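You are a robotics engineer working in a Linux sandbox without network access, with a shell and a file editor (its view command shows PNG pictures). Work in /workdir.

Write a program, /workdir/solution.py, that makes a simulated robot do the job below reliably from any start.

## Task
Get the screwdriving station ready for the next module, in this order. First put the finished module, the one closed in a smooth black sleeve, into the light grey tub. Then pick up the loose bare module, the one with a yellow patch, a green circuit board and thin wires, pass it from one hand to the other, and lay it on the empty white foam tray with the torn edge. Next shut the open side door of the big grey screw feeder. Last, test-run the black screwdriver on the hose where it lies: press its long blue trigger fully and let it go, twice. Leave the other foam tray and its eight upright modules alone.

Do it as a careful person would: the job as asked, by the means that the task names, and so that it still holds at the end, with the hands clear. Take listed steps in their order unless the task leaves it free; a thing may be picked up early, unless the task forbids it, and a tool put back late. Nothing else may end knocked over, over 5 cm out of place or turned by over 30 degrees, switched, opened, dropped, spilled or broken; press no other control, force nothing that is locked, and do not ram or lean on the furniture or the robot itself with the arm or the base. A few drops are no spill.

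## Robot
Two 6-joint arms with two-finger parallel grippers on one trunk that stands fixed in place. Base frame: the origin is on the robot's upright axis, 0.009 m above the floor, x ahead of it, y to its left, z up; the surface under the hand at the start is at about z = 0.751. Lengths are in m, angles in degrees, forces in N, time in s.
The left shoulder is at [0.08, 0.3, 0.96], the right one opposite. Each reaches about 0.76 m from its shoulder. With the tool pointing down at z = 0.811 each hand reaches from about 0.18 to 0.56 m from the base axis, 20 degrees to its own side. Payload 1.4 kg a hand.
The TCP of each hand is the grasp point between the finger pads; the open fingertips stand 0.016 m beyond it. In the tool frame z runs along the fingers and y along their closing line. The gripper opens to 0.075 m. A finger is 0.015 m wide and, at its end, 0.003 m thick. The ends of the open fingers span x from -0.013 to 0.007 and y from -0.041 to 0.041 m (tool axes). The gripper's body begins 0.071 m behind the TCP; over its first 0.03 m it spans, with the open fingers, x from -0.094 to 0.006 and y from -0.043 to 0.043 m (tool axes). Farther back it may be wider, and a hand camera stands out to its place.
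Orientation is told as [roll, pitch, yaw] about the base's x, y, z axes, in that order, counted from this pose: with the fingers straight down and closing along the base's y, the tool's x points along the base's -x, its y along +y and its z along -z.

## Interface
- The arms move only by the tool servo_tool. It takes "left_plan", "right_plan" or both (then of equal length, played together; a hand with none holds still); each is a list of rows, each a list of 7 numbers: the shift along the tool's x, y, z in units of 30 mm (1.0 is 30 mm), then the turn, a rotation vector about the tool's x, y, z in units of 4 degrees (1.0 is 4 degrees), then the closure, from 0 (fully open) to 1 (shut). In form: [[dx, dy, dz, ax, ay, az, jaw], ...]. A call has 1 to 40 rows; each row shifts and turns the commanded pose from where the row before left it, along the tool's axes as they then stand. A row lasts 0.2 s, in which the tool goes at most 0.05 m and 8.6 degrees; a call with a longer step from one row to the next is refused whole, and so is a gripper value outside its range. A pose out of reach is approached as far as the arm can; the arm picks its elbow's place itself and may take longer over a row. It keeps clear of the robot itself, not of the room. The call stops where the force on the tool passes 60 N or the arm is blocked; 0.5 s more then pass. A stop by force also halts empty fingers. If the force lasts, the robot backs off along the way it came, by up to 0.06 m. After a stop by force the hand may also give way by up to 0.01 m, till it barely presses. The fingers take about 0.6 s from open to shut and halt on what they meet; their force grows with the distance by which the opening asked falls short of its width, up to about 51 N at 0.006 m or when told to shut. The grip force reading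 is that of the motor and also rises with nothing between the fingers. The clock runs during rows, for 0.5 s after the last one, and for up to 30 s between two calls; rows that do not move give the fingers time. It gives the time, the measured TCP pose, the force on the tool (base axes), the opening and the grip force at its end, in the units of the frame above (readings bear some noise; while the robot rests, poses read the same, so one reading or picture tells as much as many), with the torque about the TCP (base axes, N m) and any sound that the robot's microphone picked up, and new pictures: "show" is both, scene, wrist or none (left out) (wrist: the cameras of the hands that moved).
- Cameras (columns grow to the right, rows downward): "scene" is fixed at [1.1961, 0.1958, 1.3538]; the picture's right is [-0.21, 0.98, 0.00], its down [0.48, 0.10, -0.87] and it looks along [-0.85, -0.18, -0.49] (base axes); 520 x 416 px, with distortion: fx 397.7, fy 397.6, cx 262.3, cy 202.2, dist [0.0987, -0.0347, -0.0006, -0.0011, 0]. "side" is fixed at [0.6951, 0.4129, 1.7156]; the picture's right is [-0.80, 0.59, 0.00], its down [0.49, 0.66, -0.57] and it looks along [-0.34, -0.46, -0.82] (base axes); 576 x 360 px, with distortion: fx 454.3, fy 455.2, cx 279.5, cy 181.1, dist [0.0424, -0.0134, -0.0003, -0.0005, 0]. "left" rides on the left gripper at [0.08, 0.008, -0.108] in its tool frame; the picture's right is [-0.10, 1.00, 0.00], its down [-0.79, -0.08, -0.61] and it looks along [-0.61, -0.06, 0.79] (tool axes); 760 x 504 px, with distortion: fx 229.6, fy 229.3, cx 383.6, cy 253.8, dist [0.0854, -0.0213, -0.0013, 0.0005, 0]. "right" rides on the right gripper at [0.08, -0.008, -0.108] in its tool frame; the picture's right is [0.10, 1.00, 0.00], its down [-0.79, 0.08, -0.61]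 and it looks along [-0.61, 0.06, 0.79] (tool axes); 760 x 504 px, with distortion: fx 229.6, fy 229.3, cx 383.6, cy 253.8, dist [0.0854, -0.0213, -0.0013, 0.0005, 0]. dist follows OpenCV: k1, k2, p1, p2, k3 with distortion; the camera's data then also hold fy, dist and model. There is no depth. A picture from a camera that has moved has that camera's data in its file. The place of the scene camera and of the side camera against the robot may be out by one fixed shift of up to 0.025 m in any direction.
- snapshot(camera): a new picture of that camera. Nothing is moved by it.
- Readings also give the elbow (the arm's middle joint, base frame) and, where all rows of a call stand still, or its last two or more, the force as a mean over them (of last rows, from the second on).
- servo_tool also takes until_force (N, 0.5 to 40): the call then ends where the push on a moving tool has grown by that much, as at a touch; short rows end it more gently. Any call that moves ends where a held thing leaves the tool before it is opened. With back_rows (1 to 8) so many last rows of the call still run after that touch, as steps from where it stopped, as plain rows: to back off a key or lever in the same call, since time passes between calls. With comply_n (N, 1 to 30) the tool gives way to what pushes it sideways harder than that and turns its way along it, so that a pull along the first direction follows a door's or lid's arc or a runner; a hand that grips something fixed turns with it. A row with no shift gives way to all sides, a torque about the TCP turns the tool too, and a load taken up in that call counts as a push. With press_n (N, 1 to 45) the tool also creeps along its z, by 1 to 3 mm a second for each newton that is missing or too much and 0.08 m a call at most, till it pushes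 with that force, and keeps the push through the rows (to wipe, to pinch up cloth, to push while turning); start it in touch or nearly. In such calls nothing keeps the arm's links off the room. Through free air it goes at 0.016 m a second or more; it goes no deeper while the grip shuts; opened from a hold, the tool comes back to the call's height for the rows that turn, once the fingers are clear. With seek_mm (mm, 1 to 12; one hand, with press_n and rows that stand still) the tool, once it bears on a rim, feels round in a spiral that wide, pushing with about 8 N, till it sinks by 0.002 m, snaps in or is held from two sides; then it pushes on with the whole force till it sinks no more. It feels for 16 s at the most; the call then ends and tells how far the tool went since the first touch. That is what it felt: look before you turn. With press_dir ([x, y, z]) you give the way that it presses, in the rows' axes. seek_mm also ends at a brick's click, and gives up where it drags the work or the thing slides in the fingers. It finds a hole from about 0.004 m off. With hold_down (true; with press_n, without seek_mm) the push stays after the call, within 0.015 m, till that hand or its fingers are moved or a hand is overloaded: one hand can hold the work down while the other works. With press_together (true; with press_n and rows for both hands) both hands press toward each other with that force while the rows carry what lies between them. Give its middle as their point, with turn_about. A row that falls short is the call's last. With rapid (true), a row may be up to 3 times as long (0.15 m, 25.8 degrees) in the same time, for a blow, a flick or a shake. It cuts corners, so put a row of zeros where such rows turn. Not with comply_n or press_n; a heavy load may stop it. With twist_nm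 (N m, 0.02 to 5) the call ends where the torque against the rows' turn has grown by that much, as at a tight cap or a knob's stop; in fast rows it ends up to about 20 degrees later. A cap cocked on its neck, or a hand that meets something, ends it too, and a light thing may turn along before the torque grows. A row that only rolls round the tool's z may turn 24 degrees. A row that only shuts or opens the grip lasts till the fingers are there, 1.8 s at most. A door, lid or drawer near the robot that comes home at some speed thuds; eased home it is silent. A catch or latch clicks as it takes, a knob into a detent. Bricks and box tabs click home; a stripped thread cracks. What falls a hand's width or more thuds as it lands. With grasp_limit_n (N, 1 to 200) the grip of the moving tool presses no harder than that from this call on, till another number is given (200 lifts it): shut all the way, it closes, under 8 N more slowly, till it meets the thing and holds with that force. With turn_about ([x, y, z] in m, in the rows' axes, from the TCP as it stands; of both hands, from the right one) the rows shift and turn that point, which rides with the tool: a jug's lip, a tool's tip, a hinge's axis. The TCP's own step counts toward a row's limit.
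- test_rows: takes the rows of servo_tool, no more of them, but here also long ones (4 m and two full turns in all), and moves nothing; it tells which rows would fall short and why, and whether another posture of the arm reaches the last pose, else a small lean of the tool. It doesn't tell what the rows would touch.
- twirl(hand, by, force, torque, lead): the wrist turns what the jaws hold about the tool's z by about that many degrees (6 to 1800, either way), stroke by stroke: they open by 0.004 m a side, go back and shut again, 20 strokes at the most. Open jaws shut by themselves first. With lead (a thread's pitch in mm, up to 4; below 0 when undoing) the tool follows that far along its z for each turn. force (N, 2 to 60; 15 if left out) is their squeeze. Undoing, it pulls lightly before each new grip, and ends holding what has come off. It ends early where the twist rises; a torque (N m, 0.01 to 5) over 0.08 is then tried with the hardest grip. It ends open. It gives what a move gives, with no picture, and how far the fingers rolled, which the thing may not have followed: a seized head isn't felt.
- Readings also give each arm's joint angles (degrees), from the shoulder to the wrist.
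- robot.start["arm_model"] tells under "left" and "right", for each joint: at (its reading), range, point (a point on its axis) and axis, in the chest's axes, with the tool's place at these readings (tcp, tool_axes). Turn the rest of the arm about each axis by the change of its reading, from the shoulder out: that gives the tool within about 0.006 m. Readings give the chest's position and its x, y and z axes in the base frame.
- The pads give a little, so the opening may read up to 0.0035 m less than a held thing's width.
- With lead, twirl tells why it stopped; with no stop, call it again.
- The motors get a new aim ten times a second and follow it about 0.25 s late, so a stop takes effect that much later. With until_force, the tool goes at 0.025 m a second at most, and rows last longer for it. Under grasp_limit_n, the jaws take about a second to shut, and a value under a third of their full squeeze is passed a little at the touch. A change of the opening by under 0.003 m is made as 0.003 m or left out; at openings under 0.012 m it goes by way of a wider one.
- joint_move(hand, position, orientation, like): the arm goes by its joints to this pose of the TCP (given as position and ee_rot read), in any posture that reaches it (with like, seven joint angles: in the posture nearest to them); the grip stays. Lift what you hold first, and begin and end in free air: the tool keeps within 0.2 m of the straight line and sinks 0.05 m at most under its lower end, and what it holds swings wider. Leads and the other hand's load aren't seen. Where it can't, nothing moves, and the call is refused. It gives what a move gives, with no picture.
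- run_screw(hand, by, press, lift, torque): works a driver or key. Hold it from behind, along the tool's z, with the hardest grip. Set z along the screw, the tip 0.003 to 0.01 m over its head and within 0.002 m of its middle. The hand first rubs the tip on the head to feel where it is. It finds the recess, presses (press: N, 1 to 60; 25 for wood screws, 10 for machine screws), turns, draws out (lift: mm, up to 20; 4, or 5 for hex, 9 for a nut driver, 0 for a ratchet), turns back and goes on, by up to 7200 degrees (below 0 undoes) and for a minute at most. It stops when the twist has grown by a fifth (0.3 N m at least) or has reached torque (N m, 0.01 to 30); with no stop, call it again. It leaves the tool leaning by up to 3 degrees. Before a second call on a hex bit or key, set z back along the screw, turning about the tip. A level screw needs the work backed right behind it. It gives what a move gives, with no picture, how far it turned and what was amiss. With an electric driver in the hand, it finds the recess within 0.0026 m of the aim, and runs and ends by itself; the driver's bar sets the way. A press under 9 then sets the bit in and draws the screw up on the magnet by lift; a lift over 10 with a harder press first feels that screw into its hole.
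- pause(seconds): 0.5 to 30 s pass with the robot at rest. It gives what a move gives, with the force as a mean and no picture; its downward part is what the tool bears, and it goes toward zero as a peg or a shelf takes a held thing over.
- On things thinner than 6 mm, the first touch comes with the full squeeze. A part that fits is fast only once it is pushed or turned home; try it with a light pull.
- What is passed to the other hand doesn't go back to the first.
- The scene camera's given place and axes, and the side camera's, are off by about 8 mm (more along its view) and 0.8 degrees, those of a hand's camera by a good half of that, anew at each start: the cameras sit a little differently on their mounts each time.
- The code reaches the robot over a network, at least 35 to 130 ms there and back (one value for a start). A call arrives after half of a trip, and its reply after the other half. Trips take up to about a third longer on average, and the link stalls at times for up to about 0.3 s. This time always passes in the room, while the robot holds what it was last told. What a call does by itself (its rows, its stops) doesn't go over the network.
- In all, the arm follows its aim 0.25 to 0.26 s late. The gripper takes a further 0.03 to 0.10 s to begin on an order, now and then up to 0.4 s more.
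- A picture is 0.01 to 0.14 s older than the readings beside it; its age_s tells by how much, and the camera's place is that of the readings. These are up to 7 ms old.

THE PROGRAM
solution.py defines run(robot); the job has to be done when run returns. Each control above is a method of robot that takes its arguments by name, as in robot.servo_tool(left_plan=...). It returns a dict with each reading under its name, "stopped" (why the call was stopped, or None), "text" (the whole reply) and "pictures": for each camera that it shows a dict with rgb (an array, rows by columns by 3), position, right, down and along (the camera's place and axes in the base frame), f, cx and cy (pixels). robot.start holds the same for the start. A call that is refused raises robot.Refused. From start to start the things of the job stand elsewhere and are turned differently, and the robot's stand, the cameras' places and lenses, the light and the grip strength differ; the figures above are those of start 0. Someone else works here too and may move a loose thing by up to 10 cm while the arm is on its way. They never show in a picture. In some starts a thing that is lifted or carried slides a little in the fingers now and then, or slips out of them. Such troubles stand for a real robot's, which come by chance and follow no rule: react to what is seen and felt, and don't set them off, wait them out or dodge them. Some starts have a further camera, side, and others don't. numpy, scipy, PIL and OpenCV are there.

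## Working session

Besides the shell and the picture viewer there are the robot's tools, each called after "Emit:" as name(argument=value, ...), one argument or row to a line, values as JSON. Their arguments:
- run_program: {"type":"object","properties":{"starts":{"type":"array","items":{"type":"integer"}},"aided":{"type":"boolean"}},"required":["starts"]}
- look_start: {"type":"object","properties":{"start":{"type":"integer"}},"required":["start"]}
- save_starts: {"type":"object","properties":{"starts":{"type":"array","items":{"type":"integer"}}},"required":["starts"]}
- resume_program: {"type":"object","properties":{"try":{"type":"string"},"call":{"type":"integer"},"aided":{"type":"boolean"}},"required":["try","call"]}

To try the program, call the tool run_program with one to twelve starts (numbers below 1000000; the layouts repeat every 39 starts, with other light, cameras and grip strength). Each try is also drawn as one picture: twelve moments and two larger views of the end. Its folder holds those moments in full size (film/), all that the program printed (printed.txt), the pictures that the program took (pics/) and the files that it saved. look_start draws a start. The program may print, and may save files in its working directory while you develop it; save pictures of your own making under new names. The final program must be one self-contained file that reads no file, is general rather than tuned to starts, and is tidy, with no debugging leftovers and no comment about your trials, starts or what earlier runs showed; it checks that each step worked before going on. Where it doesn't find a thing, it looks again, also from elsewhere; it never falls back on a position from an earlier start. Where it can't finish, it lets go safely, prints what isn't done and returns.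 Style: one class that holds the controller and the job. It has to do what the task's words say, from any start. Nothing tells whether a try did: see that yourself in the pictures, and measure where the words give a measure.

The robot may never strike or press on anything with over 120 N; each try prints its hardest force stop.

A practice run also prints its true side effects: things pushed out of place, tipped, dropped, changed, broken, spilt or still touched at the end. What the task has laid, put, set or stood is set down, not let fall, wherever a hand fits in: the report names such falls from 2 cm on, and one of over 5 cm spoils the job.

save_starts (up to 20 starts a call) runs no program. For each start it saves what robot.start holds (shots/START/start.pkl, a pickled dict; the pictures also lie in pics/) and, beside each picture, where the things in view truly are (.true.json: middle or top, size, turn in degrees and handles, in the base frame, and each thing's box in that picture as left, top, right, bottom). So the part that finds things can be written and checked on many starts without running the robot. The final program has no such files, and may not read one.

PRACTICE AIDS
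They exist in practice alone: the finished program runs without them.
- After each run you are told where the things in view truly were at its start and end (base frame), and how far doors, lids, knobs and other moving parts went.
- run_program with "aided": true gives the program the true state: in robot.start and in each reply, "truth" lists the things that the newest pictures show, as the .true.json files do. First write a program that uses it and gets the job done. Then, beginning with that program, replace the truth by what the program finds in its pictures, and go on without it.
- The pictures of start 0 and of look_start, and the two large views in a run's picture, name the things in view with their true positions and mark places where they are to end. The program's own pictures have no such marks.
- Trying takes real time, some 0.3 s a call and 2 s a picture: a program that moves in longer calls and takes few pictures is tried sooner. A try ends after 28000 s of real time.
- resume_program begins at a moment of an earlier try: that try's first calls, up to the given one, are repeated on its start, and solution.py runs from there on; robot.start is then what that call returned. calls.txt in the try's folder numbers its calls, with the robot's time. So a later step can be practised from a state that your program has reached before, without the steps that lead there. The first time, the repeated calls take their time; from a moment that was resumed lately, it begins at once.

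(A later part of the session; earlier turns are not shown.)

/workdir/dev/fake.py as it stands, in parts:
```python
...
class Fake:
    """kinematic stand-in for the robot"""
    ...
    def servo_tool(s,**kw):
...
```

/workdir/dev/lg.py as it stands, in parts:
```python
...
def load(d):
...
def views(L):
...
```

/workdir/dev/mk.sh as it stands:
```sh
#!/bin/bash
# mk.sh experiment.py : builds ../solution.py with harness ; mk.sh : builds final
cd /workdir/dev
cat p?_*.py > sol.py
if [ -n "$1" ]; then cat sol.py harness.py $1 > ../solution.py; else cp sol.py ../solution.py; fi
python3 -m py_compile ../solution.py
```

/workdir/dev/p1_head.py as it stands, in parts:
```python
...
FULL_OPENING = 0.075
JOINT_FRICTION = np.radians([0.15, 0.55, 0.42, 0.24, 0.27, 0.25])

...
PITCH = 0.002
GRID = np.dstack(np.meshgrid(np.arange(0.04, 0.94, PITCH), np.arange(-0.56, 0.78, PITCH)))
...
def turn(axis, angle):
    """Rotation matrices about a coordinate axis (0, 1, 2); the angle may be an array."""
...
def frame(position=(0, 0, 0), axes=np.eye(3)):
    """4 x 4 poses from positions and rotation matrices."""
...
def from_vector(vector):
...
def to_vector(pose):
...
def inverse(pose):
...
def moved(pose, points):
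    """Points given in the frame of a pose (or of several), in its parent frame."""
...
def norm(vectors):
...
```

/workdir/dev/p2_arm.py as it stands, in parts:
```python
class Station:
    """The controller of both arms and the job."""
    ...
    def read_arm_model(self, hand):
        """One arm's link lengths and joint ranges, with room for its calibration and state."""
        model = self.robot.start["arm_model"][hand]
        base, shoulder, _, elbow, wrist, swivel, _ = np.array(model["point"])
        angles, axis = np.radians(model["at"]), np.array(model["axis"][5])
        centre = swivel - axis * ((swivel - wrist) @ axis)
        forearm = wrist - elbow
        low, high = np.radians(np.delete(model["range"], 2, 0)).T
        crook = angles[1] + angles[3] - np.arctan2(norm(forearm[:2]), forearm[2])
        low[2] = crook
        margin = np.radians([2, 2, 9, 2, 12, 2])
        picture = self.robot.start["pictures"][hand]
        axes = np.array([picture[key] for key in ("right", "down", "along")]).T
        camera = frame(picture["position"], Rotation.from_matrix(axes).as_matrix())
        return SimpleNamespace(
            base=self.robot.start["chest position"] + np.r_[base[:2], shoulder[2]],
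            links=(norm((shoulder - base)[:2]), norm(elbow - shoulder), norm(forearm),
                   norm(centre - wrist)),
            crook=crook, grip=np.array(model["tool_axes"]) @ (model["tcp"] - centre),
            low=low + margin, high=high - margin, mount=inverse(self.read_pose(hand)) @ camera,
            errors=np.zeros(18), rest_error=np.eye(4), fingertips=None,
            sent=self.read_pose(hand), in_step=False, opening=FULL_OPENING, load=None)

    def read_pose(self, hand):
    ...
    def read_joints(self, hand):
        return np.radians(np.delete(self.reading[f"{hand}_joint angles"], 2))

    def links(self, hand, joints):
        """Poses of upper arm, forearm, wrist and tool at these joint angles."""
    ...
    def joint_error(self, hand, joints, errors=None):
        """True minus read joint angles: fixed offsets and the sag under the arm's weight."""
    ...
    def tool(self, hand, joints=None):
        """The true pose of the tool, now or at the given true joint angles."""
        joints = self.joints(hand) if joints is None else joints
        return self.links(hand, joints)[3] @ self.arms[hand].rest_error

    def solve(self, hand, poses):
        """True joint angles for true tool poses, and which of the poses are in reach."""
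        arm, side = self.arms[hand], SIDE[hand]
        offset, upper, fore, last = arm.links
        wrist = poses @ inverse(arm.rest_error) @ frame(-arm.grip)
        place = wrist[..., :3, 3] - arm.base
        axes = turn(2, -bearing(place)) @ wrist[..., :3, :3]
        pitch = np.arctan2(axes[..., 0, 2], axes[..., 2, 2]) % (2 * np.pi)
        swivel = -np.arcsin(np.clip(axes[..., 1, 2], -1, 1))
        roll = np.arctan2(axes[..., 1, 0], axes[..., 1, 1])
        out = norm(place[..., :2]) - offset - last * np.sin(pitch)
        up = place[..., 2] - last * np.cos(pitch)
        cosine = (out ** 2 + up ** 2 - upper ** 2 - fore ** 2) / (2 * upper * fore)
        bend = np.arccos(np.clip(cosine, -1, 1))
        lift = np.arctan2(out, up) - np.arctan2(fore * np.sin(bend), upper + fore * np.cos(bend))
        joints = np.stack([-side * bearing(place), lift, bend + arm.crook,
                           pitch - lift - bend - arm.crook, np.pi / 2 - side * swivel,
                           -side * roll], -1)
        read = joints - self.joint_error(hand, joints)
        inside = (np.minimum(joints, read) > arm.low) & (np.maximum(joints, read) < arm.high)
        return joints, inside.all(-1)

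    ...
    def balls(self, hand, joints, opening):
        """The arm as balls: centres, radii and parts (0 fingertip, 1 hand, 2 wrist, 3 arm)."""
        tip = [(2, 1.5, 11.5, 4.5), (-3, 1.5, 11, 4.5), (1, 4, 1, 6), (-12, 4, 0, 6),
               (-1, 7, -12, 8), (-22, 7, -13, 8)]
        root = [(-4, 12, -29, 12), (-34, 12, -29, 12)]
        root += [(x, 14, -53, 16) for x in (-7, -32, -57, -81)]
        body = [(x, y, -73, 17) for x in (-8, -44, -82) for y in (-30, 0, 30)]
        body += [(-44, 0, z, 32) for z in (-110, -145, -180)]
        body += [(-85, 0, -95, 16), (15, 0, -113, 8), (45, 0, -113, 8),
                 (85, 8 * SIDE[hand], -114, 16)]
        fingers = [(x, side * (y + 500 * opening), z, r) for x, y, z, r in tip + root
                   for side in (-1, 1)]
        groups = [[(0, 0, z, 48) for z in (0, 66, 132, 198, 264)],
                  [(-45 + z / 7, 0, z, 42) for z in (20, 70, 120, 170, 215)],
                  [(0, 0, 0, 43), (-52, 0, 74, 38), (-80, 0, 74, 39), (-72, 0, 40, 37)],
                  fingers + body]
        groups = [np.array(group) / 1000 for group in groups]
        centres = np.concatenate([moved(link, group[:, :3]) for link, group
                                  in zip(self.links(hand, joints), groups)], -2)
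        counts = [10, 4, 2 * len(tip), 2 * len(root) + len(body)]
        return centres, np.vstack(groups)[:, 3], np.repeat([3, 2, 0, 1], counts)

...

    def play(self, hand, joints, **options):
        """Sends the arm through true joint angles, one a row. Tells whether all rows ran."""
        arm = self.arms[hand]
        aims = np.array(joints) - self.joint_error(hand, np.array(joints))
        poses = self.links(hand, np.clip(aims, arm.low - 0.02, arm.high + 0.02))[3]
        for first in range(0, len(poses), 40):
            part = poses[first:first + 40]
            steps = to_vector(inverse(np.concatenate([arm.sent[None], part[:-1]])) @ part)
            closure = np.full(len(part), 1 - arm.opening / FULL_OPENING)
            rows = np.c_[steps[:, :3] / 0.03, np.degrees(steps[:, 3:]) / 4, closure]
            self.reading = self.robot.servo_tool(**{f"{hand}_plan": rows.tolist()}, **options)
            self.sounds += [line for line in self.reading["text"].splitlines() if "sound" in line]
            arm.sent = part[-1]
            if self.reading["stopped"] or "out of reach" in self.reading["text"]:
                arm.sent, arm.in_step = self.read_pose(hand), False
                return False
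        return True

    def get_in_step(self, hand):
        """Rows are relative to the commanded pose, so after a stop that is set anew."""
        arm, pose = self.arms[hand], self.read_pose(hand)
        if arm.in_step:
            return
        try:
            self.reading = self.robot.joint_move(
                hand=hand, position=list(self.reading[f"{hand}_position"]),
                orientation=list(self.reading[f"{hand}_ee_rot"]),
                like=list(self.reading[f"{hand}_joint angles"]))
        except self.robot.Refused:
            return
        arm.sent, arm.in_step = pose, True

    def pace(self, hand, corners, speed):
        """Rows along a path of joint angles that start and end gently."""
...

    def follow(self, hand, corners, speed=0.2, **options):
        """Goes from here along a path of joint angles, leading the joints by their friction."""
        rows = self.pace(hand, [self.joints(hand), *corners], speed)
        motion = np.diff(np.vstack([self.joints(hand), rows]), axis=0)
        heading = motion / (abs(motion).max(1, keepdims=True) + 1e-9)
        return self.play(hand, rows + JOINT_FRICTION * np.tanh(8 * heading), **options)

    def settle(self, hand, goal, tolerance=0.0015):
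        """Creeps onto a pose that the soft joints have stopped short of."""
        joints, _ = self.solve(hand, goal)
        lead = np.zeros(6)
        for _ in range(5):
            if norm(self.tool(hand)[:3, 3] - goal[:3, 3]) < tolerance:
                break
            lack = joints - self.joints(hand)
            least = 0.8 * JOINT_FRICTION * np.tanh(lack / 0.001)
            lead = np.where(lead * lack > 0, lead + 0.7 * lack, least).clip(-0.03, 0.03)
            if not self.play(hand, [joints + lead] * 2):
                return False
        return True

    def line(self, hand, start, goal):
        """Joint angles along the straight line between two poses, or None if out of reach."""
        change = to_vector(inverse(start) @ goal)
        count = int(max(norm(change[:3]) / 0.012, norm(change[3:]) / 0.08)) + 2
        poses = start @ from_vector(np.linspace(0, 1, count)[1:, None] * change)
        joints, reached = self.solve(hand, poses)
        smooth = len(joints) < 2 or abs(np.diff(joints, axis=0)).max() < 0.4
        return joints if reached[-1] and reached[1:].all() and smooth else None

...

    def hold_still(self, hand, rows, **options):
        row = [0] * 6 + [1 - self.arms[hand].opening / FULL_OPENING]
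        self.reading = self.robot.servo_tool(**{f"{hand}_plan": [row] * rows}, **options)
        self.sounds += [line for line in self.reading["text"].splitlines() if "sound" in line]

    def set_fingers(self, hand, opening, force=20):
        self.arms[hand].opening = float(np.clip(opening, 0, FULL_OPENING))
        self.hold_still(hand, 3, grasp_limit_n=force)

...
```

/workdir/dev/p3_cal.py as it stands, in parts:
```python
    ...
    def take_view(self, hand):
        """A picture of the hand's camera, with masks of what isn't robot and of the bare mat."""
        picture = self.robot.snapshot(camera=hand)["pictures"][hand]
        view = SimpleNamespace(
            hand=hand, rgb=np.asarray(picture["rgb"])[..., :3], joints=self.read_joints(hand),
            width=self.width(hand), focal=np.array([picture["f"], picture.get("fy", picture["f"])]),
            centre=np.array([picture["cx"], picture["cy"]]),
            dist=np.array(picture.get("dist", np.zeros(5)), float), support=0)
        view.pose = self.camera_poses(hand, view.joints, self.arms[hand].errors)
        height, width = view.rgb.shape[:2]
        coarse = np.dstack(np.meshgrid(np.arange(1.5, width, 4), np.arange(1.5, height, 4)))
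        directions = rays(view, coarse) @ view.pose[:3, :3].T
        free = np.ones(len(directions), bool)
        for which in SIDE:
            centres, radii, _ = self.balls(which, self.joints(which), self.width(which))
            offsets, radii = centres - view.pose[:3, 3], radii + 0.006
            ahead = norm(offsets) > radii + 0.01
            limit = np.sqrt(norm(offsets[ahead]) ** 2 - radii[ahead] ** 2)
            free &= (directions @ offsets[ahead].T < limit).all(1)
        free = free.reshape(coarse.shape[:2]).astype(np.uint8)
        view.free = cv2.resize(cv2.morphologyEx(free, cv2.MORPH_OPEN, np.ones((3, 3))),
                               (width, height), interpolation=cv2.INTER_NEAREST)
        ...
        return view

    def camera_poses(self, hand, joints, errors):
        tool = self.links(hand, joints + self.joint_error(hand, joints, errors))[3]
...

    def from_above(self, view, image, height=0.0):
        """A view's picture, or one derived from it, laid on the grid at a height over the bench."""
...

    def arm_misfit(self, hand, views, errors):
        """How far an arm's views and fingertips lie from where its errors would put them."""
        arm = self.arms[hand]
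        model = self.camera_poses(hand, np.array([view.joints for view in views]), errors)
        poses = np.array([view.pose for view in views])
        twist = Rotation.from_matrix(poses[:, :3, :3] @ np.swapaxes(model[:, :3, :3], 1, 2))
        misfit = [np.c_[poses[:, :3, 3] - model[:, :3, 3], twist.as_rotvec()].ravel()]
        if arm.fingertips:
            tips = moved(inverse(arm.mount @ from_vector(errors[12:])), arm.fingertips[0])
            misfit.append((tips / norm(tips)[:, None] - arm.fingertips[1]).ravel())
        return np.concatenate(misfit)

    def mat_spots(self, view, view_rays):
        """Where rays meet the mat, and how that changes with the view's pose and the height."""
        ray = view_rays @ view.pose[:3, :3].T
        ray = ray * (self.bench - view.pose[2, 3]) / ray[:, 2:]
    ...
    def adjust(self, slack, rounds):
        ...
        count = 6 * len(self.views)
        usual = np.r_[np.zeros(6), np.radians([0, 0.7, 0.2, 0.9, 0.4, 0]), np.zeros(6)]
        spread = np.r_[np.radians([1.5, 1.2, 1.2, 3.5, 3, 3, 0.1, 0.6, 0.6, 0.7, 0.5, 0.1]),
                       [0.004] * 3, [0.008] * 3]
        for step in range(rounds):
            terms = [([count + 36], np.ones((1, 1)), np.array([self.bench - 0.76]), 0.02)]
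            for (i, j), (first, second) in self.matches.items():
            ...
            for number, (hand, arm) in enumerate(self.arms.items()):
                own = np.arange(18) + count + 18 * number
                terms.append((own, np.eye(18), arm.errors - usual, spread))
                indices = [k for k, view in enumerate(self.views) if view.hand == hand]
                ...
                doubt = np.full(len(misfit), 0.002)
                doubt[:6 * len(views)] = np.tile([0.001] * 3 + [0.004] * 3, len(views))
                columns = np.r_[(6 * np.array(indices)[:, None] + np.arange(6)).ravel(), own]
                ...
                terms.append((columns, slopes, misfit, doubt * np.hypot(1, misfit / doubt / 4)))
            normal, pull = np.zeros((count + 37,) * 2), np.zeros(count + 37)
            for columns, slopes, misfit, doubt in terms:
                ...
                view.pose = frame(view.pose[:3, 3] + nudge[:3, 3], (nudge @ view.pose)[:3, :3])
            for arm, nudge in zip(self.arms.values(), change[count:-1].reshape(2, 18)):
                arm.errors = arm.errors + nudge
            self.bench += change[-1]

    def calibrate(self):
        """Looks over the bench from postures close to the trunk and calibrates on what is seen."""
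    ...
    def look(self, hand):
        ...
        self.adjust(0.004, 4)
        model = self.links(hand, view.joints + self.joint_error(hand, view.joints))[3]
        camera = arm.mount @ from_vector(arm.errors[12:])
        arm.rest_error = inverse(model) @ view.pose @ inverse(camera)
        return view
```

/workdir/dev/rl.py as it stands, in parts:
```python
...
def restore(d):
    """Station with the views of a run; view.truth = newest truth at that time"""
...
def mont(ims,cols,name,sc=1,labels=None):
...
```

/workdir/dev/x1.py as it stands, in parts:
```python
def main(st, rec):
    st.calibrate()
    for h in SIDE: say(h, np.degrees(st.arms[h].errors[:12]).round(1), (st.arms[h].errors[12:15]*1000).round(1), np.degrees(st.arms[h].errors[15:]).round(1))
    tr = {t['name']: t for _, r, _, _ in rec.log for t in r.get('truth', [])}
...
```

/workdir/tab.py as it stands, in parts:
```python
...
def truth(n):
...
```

```bash
cd /workdir/dev && python3 - <<'E'
import re
s=open('p1_head.py').read()
s=s.replace("JOINT_FRICTION = np.radians([0.15, 0.55, 0.42, 0.24, 0.27, 0.25])","JOINT_FRICTION = np.radians([0.25, 0.5, 0.38, 0.22, 0.3, 0.25])\nBACKLASH = np.radians([0.12, 0.04, 0.02, 0, 0.07, 0.04])")
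open('p1_head.py','w').write(s)
s=open('p2_arm.py').read()
s=s.replace("margin = np.radians([2, 2, 9, 2, 12, 2])","margin = np.radians([2, 2, 12, 2, 12, 2])")
s=s.replace("""            errors=np.zeros(18), rest_error=np.eye(4), fingertips=None,
            sent=self.read_pose(hand), in_step=False, opening=FULL_OPENING, load=None)""","""            errors=np.zeros(24), stand=np.eye(4), rest_error=np.eye(4), fingertips=None,
            slack=np.zeros(6), sent=self.read_pose(hand), in_step=False, opening=FULL_OPENING)""")
s=s.replace("""        return np.radians(np.delete(self.reading[f"{hand}_joint angles"], 2))
""","""        angles = np.delete(self.reading[f"{hand}_joint angles"], 2)
        return np.radians(angles) + self.arms[hand].slack
""")
s=s.replace("""        return self.links(hand, joints)[3] @ self.arms[hand].rest_error""","""        return self.arms[hand].stand @ self.links(hand, joints)[3] @ self.arms[hand].rest_error""")
s=s.replace("wrist = poses @ inverse(arm.rest_error)","wrist = inverse(arm.stand) @ poses @ inverse(arm.rest_error)")
s=s.replace("""        centres = np.concatenate([moved(link, group[:, :3]) for link, group
                                  in zip(self.links(hand, joints), groups)], -2)""","""        centres = np.concatenate([moved(self.arms[hand].stand @ link, group[:, :3])
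                                  for link, group in zip(self.links(hand, joints), groups)], -2)""")
a=s.index("    def play("); b=s.index("    def get_in_step")
s=s[:a]+'''    def send(self, hand, poses, **options):
        """Commands poses in the motors' terms, one a row. Tells whether all rows ran."""
        arm, rows = self.arms[hand], []
        for pose in poses:
            step = to_vector(inverse(arm.sent) @ pose)
            count = int(max(norm(step[:3]) / 0.048, norm(step[3:]) / 0.145)) + 1
            stops = arm.sent @ from_vector(np.linspace(0, 1, count + 1)[:, None] * step)
            for step in to_vector(inverse(stops[:-1]) @ stops[1:]):
                rows.append(np.r_[step[:3] / 0.03, np.degrees(step[3:]) / 4,
                                  1 - arm.opening / FULL_OPENING].tolist())
            arm.sent = pose
        for first in range(0, len(rows), 40):
            before, plan = self.read_joints(hand), {f"{hand}_plan": rows[first:first + 40]}
            self.reading = self.robot.servo_tool(**plan, **options)
            self.sounds += [line for line in self.reading["text"].splitlines() if "sound" in line]
            arm.slack = np.clip(arm.slack + before - self.read_joints(hand), -BACKLASH, BACKLASH)
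            if self.reading["stopped"] or "out of reach" in self.reading["text"]:
                arm.sent, arm.in_step = self.read_pose(hand), False
                return False
        return True

'''+s[b:]
a=s.index("    def follow("); b=s.index("    def line(")
s=s[:a]+'''    def follow(self, hand, corners, speed=0.2, **options):
        """Goes from here along a path of true joint angles, leading them by their friction."""
        arm = self.arms[hand]
        rows = self.pace(hand, [self.joints(hand), *corners], speed)
        motion = np.diff(np.vstack([self.joints(hand), rows]), axis=0)
        heading = motion / (abs(motion).max(1, keepdims=True) + 1e-9)
        aims = rows + JOINT_FRICTION * np.tanh(8 * heading) - self.joint_error(hand, rows)
        poses = self.links(hand, np.clip(aims, arm.low - 0.02, arm.high + 0.02))[3]
        return self.send(hand, poses, **options)

    def settle(self, hand, goal, tolerance=0.0015):
        """Creeps onto a pose that the soft joints have stopped short of."""
        for _ in range(5):
            lack = goal[:3, 3] - self.tool(hand)[:3, 3]
            if not tolerance < norm(lack) < 0.015:
                break
            if not self.send(hand, [frame(0.8 * lack) @ self.arms[hand].sent] * 2):
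                break

'''+s[b:]
a=s.index("    def hold_still("); b=s.index("    def set_fingers(")
s=s[:a]+'''    def hold_still(self, hand, rows, **options):
        self.send(hand, [self.arms[hand].sent] * rows, **options)

'''+s[b:]
open('p2_arm.py','w').write(s)
s=open('p3_cal.py').read()
a=s.index("    def camera_poses("); b=s.index("    def from_above(")
s=s[:a]+'''    def stand(self, hand, errors):
        """How the arm's base truly stands against its given place."""
        base = self.arms[hand].base
        return frame(base) @ from_vector(errors[18:]) @ frame(-base)

    def camera_poses(self, hand, joints, errors):
        tool = self.links(hand, joints + self.joint_error(hand, joints, errors))[3]
        return self.stand(hand, errors) @ tool @ self.arms[hand].mount @ from_vector(errors[12:18])

'''+s[b:]
a=s.index("    def arm_misfit("); b=s.index("    def mat_spots(")
s=s[:a]+'''    def arm_misfit(self, hand, views, errors):
        """How far an arm's views, readings and fingertips are from what its errors would give."""
        arm, joints = self.arms[hand], np.array([view.joints for view in views])
        model = self.camera_poses(hand, joints, errors)
        poses = np.array([view.pose for view in views])
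        twist = Rotation.from_matrix(poses[:, :3, :3] @ np.swapaxes(model[:, :3, :3], 1, 2))
        to_camera = inverse(arm.mount @ from_vector(errors[12:18]))
        drift = (model @ to_camera - self.links(hand, joints)[3])[:, :3, 3].mean(0)
        misfit = [np.c_[poses[:, :3, 3] - model[:, :3, 3], twist.as_rotvec()].ravel(), 0.4 * drift]
        if arm.fingertips:
            tips = moved(to_camera, arm.fingertips[0])
            misfit.append((tips / norm(tips)[:, None] - arm.fingertips[1]).ravel())
        return np.concatenate(misfit)

'''+s[b:]
s=s.replace("""        usual = np.r_[np.zeros(6), np.radians([0, 0.7, 0.2, 0.9, 0.4, 0]), np.zeros(6)]
        spread = np.r_[np.radians([1.5, 1.2, 1.2, 3.5, 3, 3, 0.1, 0.6, 0.6, 0.7, 0.5, 0.1]),
                       [0.004] * 3, [0.008] * 3]""","""        usual = np.radians([0] * 7 + [0.7, 0.2, 0.7, 0.4] + [0] * 11 + [-1, 0])
        spread = np.r_[np.radians([0.7, 1, 1, 3.5, 3, 3, 0.1, 0.5, 0.5, 0.5, 0.4, 0.1]),
                       np.repeat([0.004, 0.008, 0.012, 0.008], 3)]""")
s=s.replace("count + 36","count + 48").replace("count + 37","count + 49").replace("np.arange(18) + count + 18 * number","np.arange(24) + count + 24 * number").replace("np.eye(18)","np.eye(24)")
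s=s.replace("np.tile([0.001] * 3 + [0.004] * 3, len(views))","np.tile([0.0007] * 3 + [0.002] * 3, len(views))")
s=s.replace("""            for arm, nudge in zip(self.arms.values(), change[count:-1].reshape(2, 18)):
                arm.errors = arm.errors + nudge
""","""            for (hand, arm), nudge in zip(self.arms.items(), change[count:-1].reshape(2, 24)):
                arm.errors = arm.errors + nudge
                arm.stand = self.stand(hand, arm.errors)
""")
s=s.replace("""        model = self.links(hand, view.joints + self.joint_error(hand, view.joints))[3]
        camera = arm.mount @ from_vector(arm.errors[12:])
        arm.rest_error = inverse(model) @ view.pose @ inverse(camera)""","""        model = self.camera_poses(hand, view.joints, arm.errors)
        camera = arm.mount @ from_vector(arm.errors[12:18])
        arm.rest_error = camera @ inverse(model) @ view.pose @ inverse(camera)""")
s=s.replace(", float), support=0)",", float))")
open('p3_cal.py','w').write(s)
s=open('x1.py').read()
s=s.replace("np.degrees(st.arms[h].errors[15:]).round(1))","np.degrees(st.arms[h].errors[15:18]).round(1), (st.arms[h].errors[18:]*1000).round(0))")
open('x1.py','w').write(s)
E
./mk.sh x1.py && cat > /tmp/t.py <<'E'
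import sys,os; sys.path.insert(0,'/workdir/dev'); sys.path.insert(0,'/workdir'); os.chdir('/workdir')
from fake import *
from tab import truth
f=Fake(0); st=Station(f);paths=[]
of=st.follow
def fo(h,c,*a,**k):
    paths.append((h,st.pace(h,[st.joints(h),*c],.1))); return of(h,c,*a,**k)
st.follow=fo
st.adjust=lambda *a:0; st.link_view=lambda *a:0; st.map_texture=lambda *a:0
st.calibrate();print(len(paths))
st.solids.clear(); st.solids['trunk']=[(frame((-1,0,0)),np.ones(3)*.1)];st.bench=.5
for n in range(39):
    T=truth(n);pv=np.array(T['separator door']['pivot']);yaw=np.radians(T['auto-feed screwdriver']['yaw']+146.5)
    F=frame([pv[0],pv[1],pv[2]-.165],turn(2,yaw))
    st.solids['feeder']=[(F@frame((.02,-.125,.16)),np.array([.18,.125,.16])),(F@frame((0,0,.215),turn(2,-np.radians(50)))@frame((-.06,0.005,0)),np.array([.062,.01,.05]))]
    o=[]
    for h,p in paths:
        c,r,_=st.balls(h,p,.075)
        o.append(min((norm(np.maximum(abs((c-P[:3,3])@P[:3,:3])-hf,0))-r).min() for P,hf in st.solids['feeder']))
    print(n,np.argmin(o),round(min(o),3),end=' | ')
E
python3 /tmp/t.py
```

```text
18
0 1 0.026 | 1 1 0.022 | 2 15 0.241 | 3 1 0.057 | 4 1 0.127 | 5 1 0.097 | 6 1 0.145 | 7 1 0.035 | 8 1 0.059 | 9 1 0.054 | 10 0 0.267 | 11 0 0.122 | 12 1 0.043 | 13 1 0.038 | 14 1 0.028 | 15 1 0.12 | 16 1 0.046 | 17 1 0.08 | 18 9 0.119 | 19 1 0.071 | 20 1 0.105 | 21 1 0.149 | 22 1 0.003 | 23 1 0.136 | 24 1 0.042 | 25 1 0.06 | 26 1 0.074 | 27 1 0.051 | 28 1 0.116 | 29 15 0.263 | 30 1 0.039 | 31 0 0.056 | 32 1 0.153 | 33 1 0.038 | 34 1 0.059 | 35 0 0.238 | 36 1 0.105 | 37 1 0.149 | 38 1 0.097 | 
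```

```bash
cd /workdir/dev && python3 - <<'E'
s=open('/tmp/t.py').read()
s=s.replace("print(n,np.argmin(o),round(min(o),3),end=' | ')","print(n,np.argmin(o[2:])+2,round(min(o[2:]),3),round(pickle.load(open(f'shots/{n}/start.pkl','rb'))['right_position'][0],2),end=' | ')")
exec(s)
E
```

```text
18
0 9 0.052 0.31 | 1 9 0.051 0.31 | 2 15 0.241 0.39 | 3 9 0.074 0.31 | 4 9 0.147 0.4 | 5 9 0.121 0.4 | 6 9 0.152 0.4 | 7 9 0.061 0.31 | 8 9 0.075 0.31 | 9 9 0.079 0.31 | 10 15 0.272 0.4 | 11 12 0.201 0.4 | 12 9 0.068 0.31 | 13 9 0.064 0.31 | 14 9 0.055 0.31 | 15 9 0.137 0.4 | 16 9 0.074 0.31 | 17 9 0.104 0.4 | 18 9 0.119 0.4 | 19 9 0.076 0.4 | 20 9 0.128 0.4 | 21 9 0.149 0.4 | 22 9 0.021 0.31 | 23 9 0.148 0.4 | 24 9 0.069 0.31 | 25 9 0.088 0.39 | 26 9 0.087 0.31 | 27 9 0.069 0.3 | 28 9 0.13 0.39 | 29 15 0.263 0.4 | 30 9 0.074 0.3 | 31 12 0.12 0.4 | 32 9 0.168 0.39 | 33 9 0.067 0.31 | 34 9 0.082 0.31 | 35 15 0.282 0.4 | 36 9 0.111 0.4 | 37 9 0.15 0.39 | 38 9 0.103 0.4 | 
```

Emit:
run_program(
  starts=[0,2,22,31],
  aided=true,
)

```text
start 0: the program ran to its end; ended at 107 s after 76 calls; force stops 0; side effects: none; picture: runs/008_start0/film.png
truly, at the start (base frame, m): sleeved module middle [0.335, -0.041, 0.759], turned -65.0 degrees; pass tub middle [0.429, 0.191, 0.769], turned -103.0 degrees; electronics module middle [0.298, 0.088, 0.759], turned 80.0 degrees; torn foam tray middle [0.722, 0.014, 0.758], turned 85.0 degrees; separator door middle [0.6, -0.159, 0.965], turned to 40.0 degrees (shut 0.0, open 110.0); screwdriver trigger middle [0.41, -0.209, 0.793], turned to -0.0 degrees (shut 0.0, open 3.0); screwdriver direction switch middle [0.358, -0.241, 0.79], slid to -0.004 (shut -0.004, open 0.004); screwdriver hose bundle middle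 [0.455, -0.317, 0.758]; clear screw tube middle [0.472, -0.21, 0.813]; auto-feed screwdriver middle [0.455, -0.162, 0.772], turned -145.0 degrees; tape strip middle [0.535, 0.16, 0.751], turned -95.0 degrees; round sticker middle [0.586, 0.221, 0.751], turned -25.0 degrees; feeder power switch middle [0.543, -0.335, 1.065], turned to 24.0 degrees (shut -24.0, open 24.0); vibration dial middle [0.574, -0.267, 1.059], turned to 0.0 degrees (shut -110.0, open 110.0); counter reset button middle [0.612, -0.327, 1.052], slid to -0.0 (shut 0.0, open 0.002); screw feeder middle [0.676, -0.32, 0.901], turned -178.0 degrees
truly, at the end (base frame, m): sleeved module middle [0.335, -0.041, 0.759], turned -65.0 degrees; pass tub middle [0.429, 0.191, 0.769], turned -103.0 degrees; electronics module middle [0.298, 0.088, 0.759], turned 80.0 degrees; torn foam tray middle [0.722, 0.014, 0.758], turned 85.0 degrees; separator door middle [0.6, -0.159, 0.965], turned to 40.0 degrees (shut 0.0, open 110.0); screwdriver trigger middle [0.41, -0.209, 0.793], turned to -0.0 degrees (shut 0.0, open 3.0); clear screw tube middle [0.472, -0.21, 0.813]; vibration dial middle [0.574, -0.267, 1.059], turned to 0.0 degrees (shut -110.0, open 110.0); screwdriver direction switch middle [0.358, -0.241, 0.79], slid to -0.004 (shut -0.004, open 0.004); auto-feed screwdriver middle [0.455, -0.162, 0.772], turned -145.0 degrees; feeder power switch middle [0.543, -0.335, 1.065], turned to 24.0 degrees (shut -24.0, open 24.0); screwdriver hose bundle middle [0.455, -0.317, 0.758]; counter reset button middle [0.612, -0.327, 1.052], slid to -0.0 (shut 0.0, open 0.002); screw feeder middle [0.676, -0.32, 0.901], turned -178.0 degrees; manual feed button middle [0.708, -0.193, 0.809], slid to -0.0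 (shut 0.0, open 0.002); screw hopper middle [0.729, -0.32, 1.021], turned -178.0 degrees
truly, parts that move: separator door turns from 0 (shut) to 110 (open) degrees: 40 at the start, 40 to 40 on the way, 40 at the end; screwdriver trigger turns from 0 (shut) to 3 (open) degrees: -0 at the start, -0 to -0 on the way, -0 at the end; screwdriver direction switch slides from -4 (shut) to 4 (open) mm: -4 at the start, -4 to -4 on the way, -4 at the end; feeder power switch turns from -24 (shut) to 24 (open) degrees: 24 at the start, 24 to 24 on the way, 24 at the end; vibration dial turns from -110 (shut) to 110 (open) degrees: 0 at the start, 0 to 0 on the way, 0 at the end; counter reset button slides from 0 (shut) to 2 (open) mm: -0 at the start, -0 to -0 on the way, -0 at the end; manual feed button slides from 0 (shut) to 2 (open) mm: -0 at the start, -0 to -0 on the way, -0 at the end; change bit button slides from 0 (shut) to 2 (open) mm: -0 at the start, -0 to -0 on the way, -0 at the end

start 2: the program ran to its end; ended at 86 s after 63 calls; force stops 0; side effects: sleeved module was dragged, not carried; picture: runs/008_start2/film.png
truly, at the start (base frame, m): sleeved module middle [0.483, -0.072, 0.777], turned -20.0 degrees; pass tub middle [0.293, 0.131, 0.786], turned 162.0 degrees; electronics module middle [0.343, -0.021, 0.777], turned 115.0 degrees; torn foam tray middle [0.539, 0.148, 0.776], turned 20.0 degrees; separator door middle [0.754, 0.037, 0.983], turned to 45.6 degrees (shut 0.0, open 110.0); screwdriver trigger middle [0.655, -0.139, 0.811], turned to -0.0 degrees (shut 0.0, open 3.0); round sticker middle [0.477, 0.29, 0.769], turned 20.0 degrees; tape strip middle [0.483, 0.211, 0.769], turned -50.0 degrees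; screwdriver direction switch middle [0.641, -0.198, 0.808], slid to -0.004 (shut -0.004, open 0.004); auto-feed screwdriver middle [0.654, -0.073, 0.79], turned -100.0 degrees; clear screw tube middle [0.699, -0.096, 0.831]; screwdriver hose bundle middle [0.767, -0.184, 0.776]; reject tub middle [0.339, 0.684, 0.786], turned -46.0 degrees
truly, at the end (base frame, m): sleeved module middle [0.53, -0.015, 0.777], turned -12.0 degrees; pass tub middle [0.293, 0.131, 0.786], turned 162.0 degrees; electronics module middle [0.343, -0.021, 0.777], turned 115.0 degrees; torn foam tray middle [0.539, 0.148, 0.776], turned 20.0 degrees; separator door middle [0.754, 0.037, 0.983], turned to 45.6 degrees (shut 0.0, open 110.0); screwdriver trigger middle [0.655, -0.139, 0.811], turned to -0.0 degrees (shut 0.0, open 3.0); clear screw tube middle [0.699, -0.096, 0.831]; auto-feed screwdriver middle [0.654, -0.073, 0.79], turned -100.0 degrees; vibration dial middle [0.812, -0.064, 1.077], turned to 0.0 degrees (shut -110.0, open 110.0); screwdriver direction switch middle [0.641, -0.198, 0.808], slid to -0.004 (shut -0.004, open 0.004); feeder power switch middle [0.838, -0.135, 1.083], turned to 24.0 degrees (shut -24.0, open 24.0); round sticker middle [0.477, 0.29, 0.769], turned 20.0 degrees; counter reset button middle [0.881, -0.081, 1.07], slid to -0.0 (shut 0.0, open 0.002); tape strip middle [0.483, 0.211, 0.769], turned -50.0 degrees; screw feeder middle [0.922, -0.03, 0.919], turned -133.0 degrees; screwdriver hose bundle middle [0.767, -0.184, 0.776]
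truly, parts that move: separator door turns from 0 (shut) to 110 (open) degrees: 45.6 at the start, 45.6 to 45.6 on the way, 45.6 at the end; screwdriver trigger turns from 0 (shut) to 3 (open) degrees: -0 at the start, -0 to -0 on the way, -0 at the end; screwdriver direction switch slides from -4 (shut) to 4 (open) mm: -4 at the start, -4 to -4 on the way, -4 at the end; tester power switch turns from -24 (shut) to 24 (open) degrees: -24 at the start, -24 to -24 on the way, -24 at the end; manual feed button slides from 0 (shut) to 2 (open) mm: -0 at the start, -0 to -0 on the way, -0 at the end; vibration dial turns from -110 (shut) to 110 (open) degrees: 0 at the start, 0 to 0 on the way, 0 at the end; change bit button slides from 0 (shut) to 2 (open) mm: -0 at the start, -0 to -0 on the way, -0 at the end; counter reset button slides from 0 (shut) to 2 (open) mm: -0 at the start, -0 to -0 on the way, -0 at the end

start 22: the program ran to its end; ended at 100 s after 68 calls; force stops 0; side effects: none; picture: runs/008_start22/film.png
truly, at the start (base frame, m): sleeved module middle [0.316, 0.046, 0.777], turned -66.0 degrees; pass tub middle [0.48, 0.314, 0.786], turned 76.0 degrees; electronics module middle [0.435, 0.143, 0.777], turned -136.0 degrees; torn foam tray middle [0.729, 0.129, 0.775], turned -49.0 degrees; separator door middle [0.576, -0.082, 0.982], turned to 34.0 degrees (shut 0.0, open 110.0); screwdriver trigger middle [0.388, -0.124, 0.811], turned to -0.0 degrees (shut 0.0, open 3.0); screwdriver direction switch middle [0.336, -0.155, 0.808], slid to -0.004 (shut -0.004, open 0.004); tape strip middle [0.52, 0.243, 0.769], turned -96.0 degrees; screwdriver hose bundle middle [0.465, -0.253, 0.776]; round sticker middle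 [0.572, 0.303, 0.769], turned -26.0 degrees; clear screw tube middle [0.45, -0.125, 0.831]; auto-feed screwdriver middle [0.434, -0.077, 0.79], turned -146.0 degrees; feeder power switch middle [0.518, -0.252, 1.083], turned to 24.0 degrees (shut -24.0, open 24.0); vibration dial middle [0.551, -0.184, 1.077], turned to 0.0 degrees (shut -110.0, open 110.0); screw feeder middle [0.652, -0.24, 0.918], turned -179.0 degrees; counter reset button middle [0.587, -0.246, 1.07], slid to -0.0 (shut 0.0, open 0.002)
truly, at the end (base frame, m): sleeved module middle [0.316, 0.046, 0.777], turned -66.0 degrees; pass tub middle [0.48, 0.314, 0.786], turned 76.0 degrees; electronics module middle [0.435, 0.143, 0.777], turned -136.0 degrees; torn foam tray middle [0.729, 0.129, 0.775], turned -49.0 degrees; separator door middle [0.576, -0.082, 0.982], turned to 34.0 degrees (shut 0.0, open 110.0); screwdriver trigger middle [0.388, -0.124, 0.811], turned to -0.0 degrees (shut 0.0, open 3.0); clear screw tube middle [0.45, -0.125, 0.831]; auto-feed screwdriver middle [0.434, -0.077, 0.79], turned -146.0 degrees; vibration dial middle [0.551, -0.184, 1.077], turned to 0.0 degrees (shut -110.0, open 110.0); feeder power switch middle [0.518, -0.252, 1.083], turned to 24.0 degrees (shut -24.0, open 24.0); counter reset button middle [0.587, -0.246, 1.07], slid to -0.0 (shut 0.0, open 0.002); screwdriver hose bundle middle [0.465, -0.253, 0.776]; screw feeder middle [0.652, -0.24, 0.918], turned -179.0 degrees; manual feed button middle [0.686, -0.113, 0.826], slid to -0.0 (shut 0.0, open 0.002); tape strip middle [0.52, 0.243, 0.769], turned -96.0 degrees; change bit button middle [0.684, -0.113, 0.8], slid to -0.0 (shut 0.0, open 0.002)
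truly, parts that move: separator door turns from 0 (shut) to 110 (open) degrees: 34 at the start, 34 to 34 on the way, 34 at the end; screwdriver trigger turns from 0 (shut) to 3 (open) degrees: -0 at the start, -0 to -0 on the way, -0 at the end; screwdriver direction switch slides from -4 (shut) to 4 (open) mm: -4 at the start, -4 to -4 on the way, -4 at the end; feeder power switch turns from -24 (shut) to 24 (open) degrees: 24 at the start, 24 to 24 on the way, 24 at the end; vibration dial turns from -110 (shut) to 110 (open) degrees: 0 at the start, 0 to 0 on the way, 0 at the end; counter reset button slides from 0 (shut) to 2 (open) mm: -0 at the start, -0 to -0 on the way, -0 at the end; manual feed button slides from 0 (shut) to 2 (open) mm: -0 at the start, -0 to -0 on the way, -0 at the end; change bit button slides from 0 (shut) to 2 (open) mm: -0 at the start, -0 to -0 on the way, -0 at the end

start 31: the program ran to its end; ended at 89 s after 60 calls; force stops 0; side effects: none; picture: runs/008_start31/film.png
truly, at the start (base frame, m): sleeved module middle [0.381, 0.238, 0.774], turned -13.0 degrees; pass tub middle [0.207, 0.547, 0.782], turned -105.0 degrees; electronics module middle [0.285, 0.314, 0.775], turned 25.0 degrees; torn foam tray middle [0.495, 0.593, 0.773], turned -13.0 degrees; separator door middle [0.639, 0.373, 0.98], turned to 40.0 degrees (shut 0.0, open 110.0); screwdriver trigger middle [0.561, 0.192, 0.808], turned to -0.0 degrees (shut 0.0, open 3.0); auto-feed screwdriver middle [0.551, 0.257, 0.788], turned -93.0 degrees; clear screw tube middle [0.599, 0.24, 0.829]; screwdriver direction switch middle [0.553, 0.131, 0.806], slid to -0.004 (shut -0.004, open 0.004); tape strip middle [0.347, 0.519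, 0.766], turned -43.0 degrees; round sticker middle [0.332, 0.596, 0.766], turned 27.0 degrees; screwdriver hose bundle middle [0.686, 0.169, 0.773]; vibration dial middle [0.707, 0.286, 1.074], turned to 0.0 degrees (shut -110.0, open 110.0); manual feed button middle [0.732, 0.436, 0.824], slid to -0.0 (shut 0.0, open 0.002); change bit button middle [0.731, 0.434, 0.798], slid to -0.0 (shut 0.0, open 0.002); screw feeder middle [0.812, 0.332, 0.916], turned -126.0 degrees
truly, at the end (base frame, m): sleeved module middle [0.381, 0.238, 0.774], turned -13.0 degrees; pass tub middle [0.207, 0.547, 0.782], turned -105.0 degrees; electronics module middle [0.285, 0.314, 0.775], turned 25.0 degrees; torn foam tray middle [0.495, 0.593, 0.773], turned -13.0 degrees; separator door middle [0.639, 0.373, 0.98], turned to 40.0 degrees (shut 0.0, open 110.0); screwdriver trigger middle [0.561, 0.192, 0.808], turned to -0.0 degrees (shut 0.0, open 3.0); clear screw tube middle [0.599, 0.24, 0.829]; screwdriver direction switch middle [0.553, 0.131, 0.806], slid to -0.004 (shut -0.004, open 0.004); auto-feed screwdriver middle [0.551, 0.257, 0.788], turned -93.0 degrees; vibration dial middle [0.707, 0.286, 1.074], turned to 0.0 degrees (shut -110.0, open 110.0); feeder power switch middle [0.741, 0.218, 1.081], turned to 24.0 degrees (shut -24.0, open 24.0); screwdriver hose bundle middle [0.686, 0.169, 0.773]; tape strip middle [0.347, 0.519, 0.766], turned -43.0 degrees; screw feeder middle [0.812, 0.332, 0.916], turned -126.0 degrees; manual feed button middle [0.732, 0.436, 0.824], slid to -0.0 (shut 0.0, open 0.002); round sticker middle [0.332, 0.596, 0.766], turned 27.0 degrees
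truly, parts that move: separator door turns from 0 (shut) to 110 (open) degrees: 40 at the start, 40 to 40 on the way, 40 at the end; screwdriver trigger turns from 0 (shut) to 3 (open) degrees: -0 at the start, -0 to -0 on the way, -0 at the end; screwdriver direction switch slides from -4 (shut) to 4 (open) mm: -4 at the start, -4 to -4 on the way, -4 at the end; vibration dial turns from -110 (shut) to 110 (open) degrees: 0 at the start, 0 to 0 on the way, 0 at the end; manual feed button slides from 0 (shut) to 2 (open) mm: -0 at the start, -0 to -0 on the way, -0 at the end; change bit button slides from 0 (shut) to 2 (open) mm: -0 at the start, -0 to -0 on the way, -0 at the end; feeder power switch turns from -24 (shut) to 24 (open) degrees: 24 at the start, 24 to 24 on the way, 24 at the end
```

```bash
cd /workdir/dev && cut -c1-150 ../runs/008_start*/say.txt && cat > m1.py <<'E'
from rl import *
ims=[]
for d in ['008_start0','008_start2','008_start22','008_start31']:
    st=restore(d)
    A=np.array([st.from_above(v,np.dstack([v.rgb,v.free*255]),0.014) for v in st.views[:14]]).astype(np.float32)
    ok=(A[...,3]>250)&np.array([norm(GRID-v.pose[:2,3])<3.5*(v.pose[2,3]-st.bench) for v in st.views[:14]])
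    A[~ok]=np.nan
    M=np.nan_to_num(np.nanmean(A[...,:3],0)).astype(np.uint8).copy()
    for n,t in st.views[13].truth.items():
        if 'size' in t:
            P=moved(frame(t['centre'],turn(2,np.radians(t['yaw']))),np.array([[-.5,-.5,0],[-.5,.5,0],[.5,.5,0],[.5,-.5,0]])*t['size'])
            cv2.polylines(M,[((P[:,:2]-GRID[0,0])/PITCH*16).astype(np.int32)],True,(255,0,255),1,cv2.LINE_AA,4)
    ims.append(M[::-1])
mont(ims,4,'o')
E
python3 m1.py 2>/dev/null
```

```text
left [-0.   0.   0.  -1.6 -3.  -6.5  0.   0.8  0.1  0.4  0.4  0. ] [ 2.6 -3.4 -2.3] [-0.3  0.2 -0.3] [ -5.   9.   2.   5. -15.   0.]
right [-0.2  0.   0.2  5.2 -0.4  3.5  0.   0.6  0.2  0.6  0.3  0. ] [ 0.8 -1.1  1.6] [0.5 0.3 0.2] [ 17.   5.  -4.  -3. -15.  -1.]
bench 0.7529299960690066 0.751 83
sleeved module left True [ 1.1 -0.7 -2.2] 5 [-0.3 -1.5  1.9] corr [1.  0.1 1.8] rest [-0.2  0.4 -0.5 -0.5 -0.3  0. ] bench 0.7534 389
pass tub left True [-1.5  0.3 -3.6] 2 [ 0.4 -0.1  1.2] corr [ 0.2 -1.  -0.6] rest [-0.5 -0.3  0.1 -0.4 -1.8  1.9] bench 0.7536 422
electronics module left True [-0.9  2.  -2. ] 4 [-0.5 -1.1  0.6] corr [0.2 0.6 0.3] rest [-0.2  0.3  0.   0.5 -0.8  0.3] bench 0.7538 406
torn foam tray left True [-2.4 -2.2  3.4] 5 [ 1.   0.5 -1.2] corr [-0.1 -0.5 -0.3] rest [-0. -0.  0.  0. -0.  0.] bench 0.7537 0
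separator door left True [0.3 1.6 1.9] 4 [-0.1 -0.5  0.3] corr [-2.5  1.   1. ] rest [ 0.2 -1.  -2.   0.2 -0.8  1.3] bench 0.7529 152
electronics module right True [-1.2  0.9  0.7] 1 [-1.3  0.5  0.5] corr [-0.4  0.2  0.5] rest [ 0.1  0.  -0.4 -0.9  0.5 -1. ] bench 0.7528 438
screwdriver trigger right True [0.4 0.1 0.9] 0 [0.4 0.1 0.9] corr [-0.2 -1.  -0.5] rest [ 0.2 -0.6 -0.1  2.   0.6  0.6] bench 0.7527 366
separator door right True [-0.7  1.4 -1.4] 4 [-0.5 -0.4 -1.2] corr [-0.5 -0.3  0.2] rest [ 0.4 -0.4 -0.3  0.9 -1.   2. ] bench 0.7537 513
cpu 11.395427338
left [ 0.2  0.2 -0.1  0.1 -0.  -0.9  0.   0.8  0.1  0.3  0.5  0. ] [ 0.6 -5.2  0.2] [-0.8  0.2 -0.2] [  2.  -4.  -2.   1. -12.  -2.]
right [ 0.5 -0.3  0.2 -2.8  3.6  0.8  0.   0.7  0.1  0.3  0.6  0. ] [-2.3  3.6 -0.3] [-0.3 -0.1  0.6] [-11.   3.  -2.   3. -17.   4.]
bench 0.7673184154223915 0.769 84
sleeved module left True [0.1 1.5 3.3] 1 [0.9 0.8 0.4] corr [-0.8 -0.3  1.4] rest [ 0.2 -0.4 -0.6 -1.6 -0.3 -2. ] bench 0.7672 237
pass tub left True [ 0.8  0.9 -2.3] 4 [-0.7  0.8  0.9] corr [ 1.3 -0.3 -0.6] rest [-0.7  0.1  0.   0.5 -1.5  1.2] bench 0.7673 423
electronics module left True [ 0.6  0.5 -0.1] 0 [ 0.6  0.5 -0.1] corr [0.7 0.2 0.8] rest [-0.6  0.7 -0.5 -0.9 -1.1 -1.9] bench 0.7676 192
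torn foam tray left True [0.6 0.4 1.1] 0 [0.6 0.4 1.1] corr [-1.2 -0.4  0.3] rest [ 0.3 -0.2 -0.6 -1.1  0.7  2.4] bench 0.7675 462
separator door left True [ 0.3  3.4 -5.8] 5 [-0.  -0.9  0.4] corr [ 0.7  1.1 -0.1] rest [ 0.1  0.7 -0.3 -1.5 -0.2 -2.5] bench 0.7674 72
electronics module right True [-0.1 -1.4  0.2] 0 [-0.1 -1.4  0.2] corr [ 0.5  0.1 -0.1] rest [-0.3 -0.2  0.3  0.2 -1.3  1.9] bench 0.7677 326
screwdriver trigger right True [-0.7  0.1  1.3] 0 [-0.7  0.1  1.3] corr [-1.9 -1.6 -1.9] rest [ 1.2 -0.4  0.5  3.3  0.3 -1.6] bench 0.7674 296
separator door right True [-0.4 -1.5 -7.1] 2 [-0.2 -0.2 -0.3] corr [-0.3 -0.8  1. ] rest [ 0.3 -0.6 -0.9 -1.  -1.5  1.6] bench 0.767 578
cpu 10.738351415999999
left [-0.3  0.6  0.1  0.9 -0.9  1.5  0.   0.8  0.   0.3  0.4  0. ] [1.1 0.2 7.1] [-0.5  0.4 -0.1] [  4.  -0.  -1.  -0. -21.   2.]
right [-0.3 -0.   0.1 -0.1 -3.2 -0.2  0.   0.5  0.1  0.3  0.5  0. ] [ 0.8 -2.2 -5.7] [-0.7 -0.  -0.2] [  3.  -4.  -1.  -2. -16.  -2.]
bench 0.7704097936170365 0.768 84
sleeved module left True [ 0.2  0.8 -0.9] 0 [ 0.2  0.8 -0.9] corr [ 0.5 -0.8  0.8] rest [-0.4 -0.  -0.5  1.3 -0.4 -0.8] bench 0.7707 341
pass tub left True [0.8 0.4 2.2] 5 [1.9 0.4 1.4] corr [-0.8 -0.4 -0.4] rest [ 0.3 -0.4 -0.2  1.1  0.3 -0.4] bench 0.7705 352
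electronics module left True [ 0.3 -2.6  0.6] 4 [ 0.2 -0.3  1.1] corr [ 0.9 -0.2  0.3] rest [-0.5 -0.2 -0.3  0.7 -2.5  0.1] bench 0.7706 347
torn foam tray left True [0.1 1.  4.7] 1 [0.5 0.8 1.1] corr [-2.2  1.1  0.4] rest [ 0.2 -0.4 -1.4 -1.5  1.3  0.1] bench 0.7696 294
separator door left True [ 1.5  0.3 -0.8] 1 [ 0.4 -1.1 -0.8] corr [0.5 1.  1.4] rest [-0.5  0.7 -1.7  1.4 -2.1  0.7] bench 0.7696 280
electronics module right True [-0.5  1.1  3.6] 5 [1.4 0.5 1.2] corr [-0.6 -2.  -0.3] rest [ 1.  -0.5 -0.8  1.1 -0.8 -0.4] bench 0.7694 364
screwdriver trigger right True [-1.1  1.4 -0.2] 1 [-0.2 -0.3 -0.2] corr [ 0.7  1.6 -0.8] rest [-0.1  0.6  0.  -0.1  0.9 -0.7] bench 0.7693 342
separator door right True [-0.5 -0.3 -0.5] 0 [-0.5 -0.3 -0.5] corr [-1.3 -0.7  0.7] rest [ 0.1  0.1 -1.2  0.3 -0.8  0.5] bench 0.7693 490
cpu 11.215869607
left [ 0.2  0.3  0.2 -0.1  1.2  0.9  0.   0.8 -0.   0.2  0.5  0. ] [-0.6  2.9  1.4] [0.3 0.3 0.3] [ -0.  -0.  -1.  -5. -18.  -2.]
right [ 0.1 -0.2  0.2  1.6  0.6  1.7  0.   0.8  0.1  0.5  0.4  0. ] [ 1.7 -4.2 -7.7] [ 0.6  0.5 -0.4] [  6.   4.  -2.  -2. -17.   1.]
bench 0.7669301543087581 0.766 82
sleeved module left True [-1.1  0.9  0.3] 0 [-1.1  0.9  0.3] corr [ 0.2 -0.3  0.8] rest [-0.1 -0.1 -0.4 -0.3 -0.2 -0.6] bench 0.767 354
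pass tub left True [ 0.6 -0.1  0.1] 0 [ 0.6 -0.1  0.1] corr [-0.1  0.1  0.4] rest [-0.1  0.  -0.4 -0.7 -0.8  1. ] bench 0.7673 345
electronics module left True [-2.3  0.5 -1.1] 5 [ 0.8  0.1 -0.1] corr [ 0.7 -0.8 -0.3] rest [-0.4 -0.7 -0.   1.5 -0.9  2. ] bench 0.7673 430
torn foam tray left True [ 1.2 -3.2  2.7] 1 [ 0.1 -0.7 -0.7] corr [-1.5  0.6  0.7] rest [ 0.5 -0.3 -0.3  1.1 -0.7  0.8] bench 0.7668 230
separator door left True [-0.2  1.1 -0.8] 0 [-0.2  1.1 -0.8] corr [-2.7 -0.8  1.7] rest [-0.1 -1.  -2.6  4.9 -0.3  1.6] bench 0.7661 231
electronics module right True [1.2 0.7 0.3] 0 [1.2 0.7 0.3] corr [ 0.1 -1.2  0.3] rest [ 0.3 -0.4 -0.4  0.9 -0.7  0.5] bench 0.7665 284
screwdriver trigger right True [-1.6  1.   2. ] 1 [0.8 0.4 0.5] corr [-0.9  0.5  0.4] rest [ 0.4  0.5 -0.6 -0.4 -1.2 -0.4] bench 0.7665 391
separator door right True [ 1.9  0.6 -2.2] 2 [ 0.5  1.2 16.5] corr [ 1.  -1.9  0.8] rest [ 0.4 -1.  -1.1  0.2 -1.6  0.1] bench 0.7667 383
cpu 10.737225748
```

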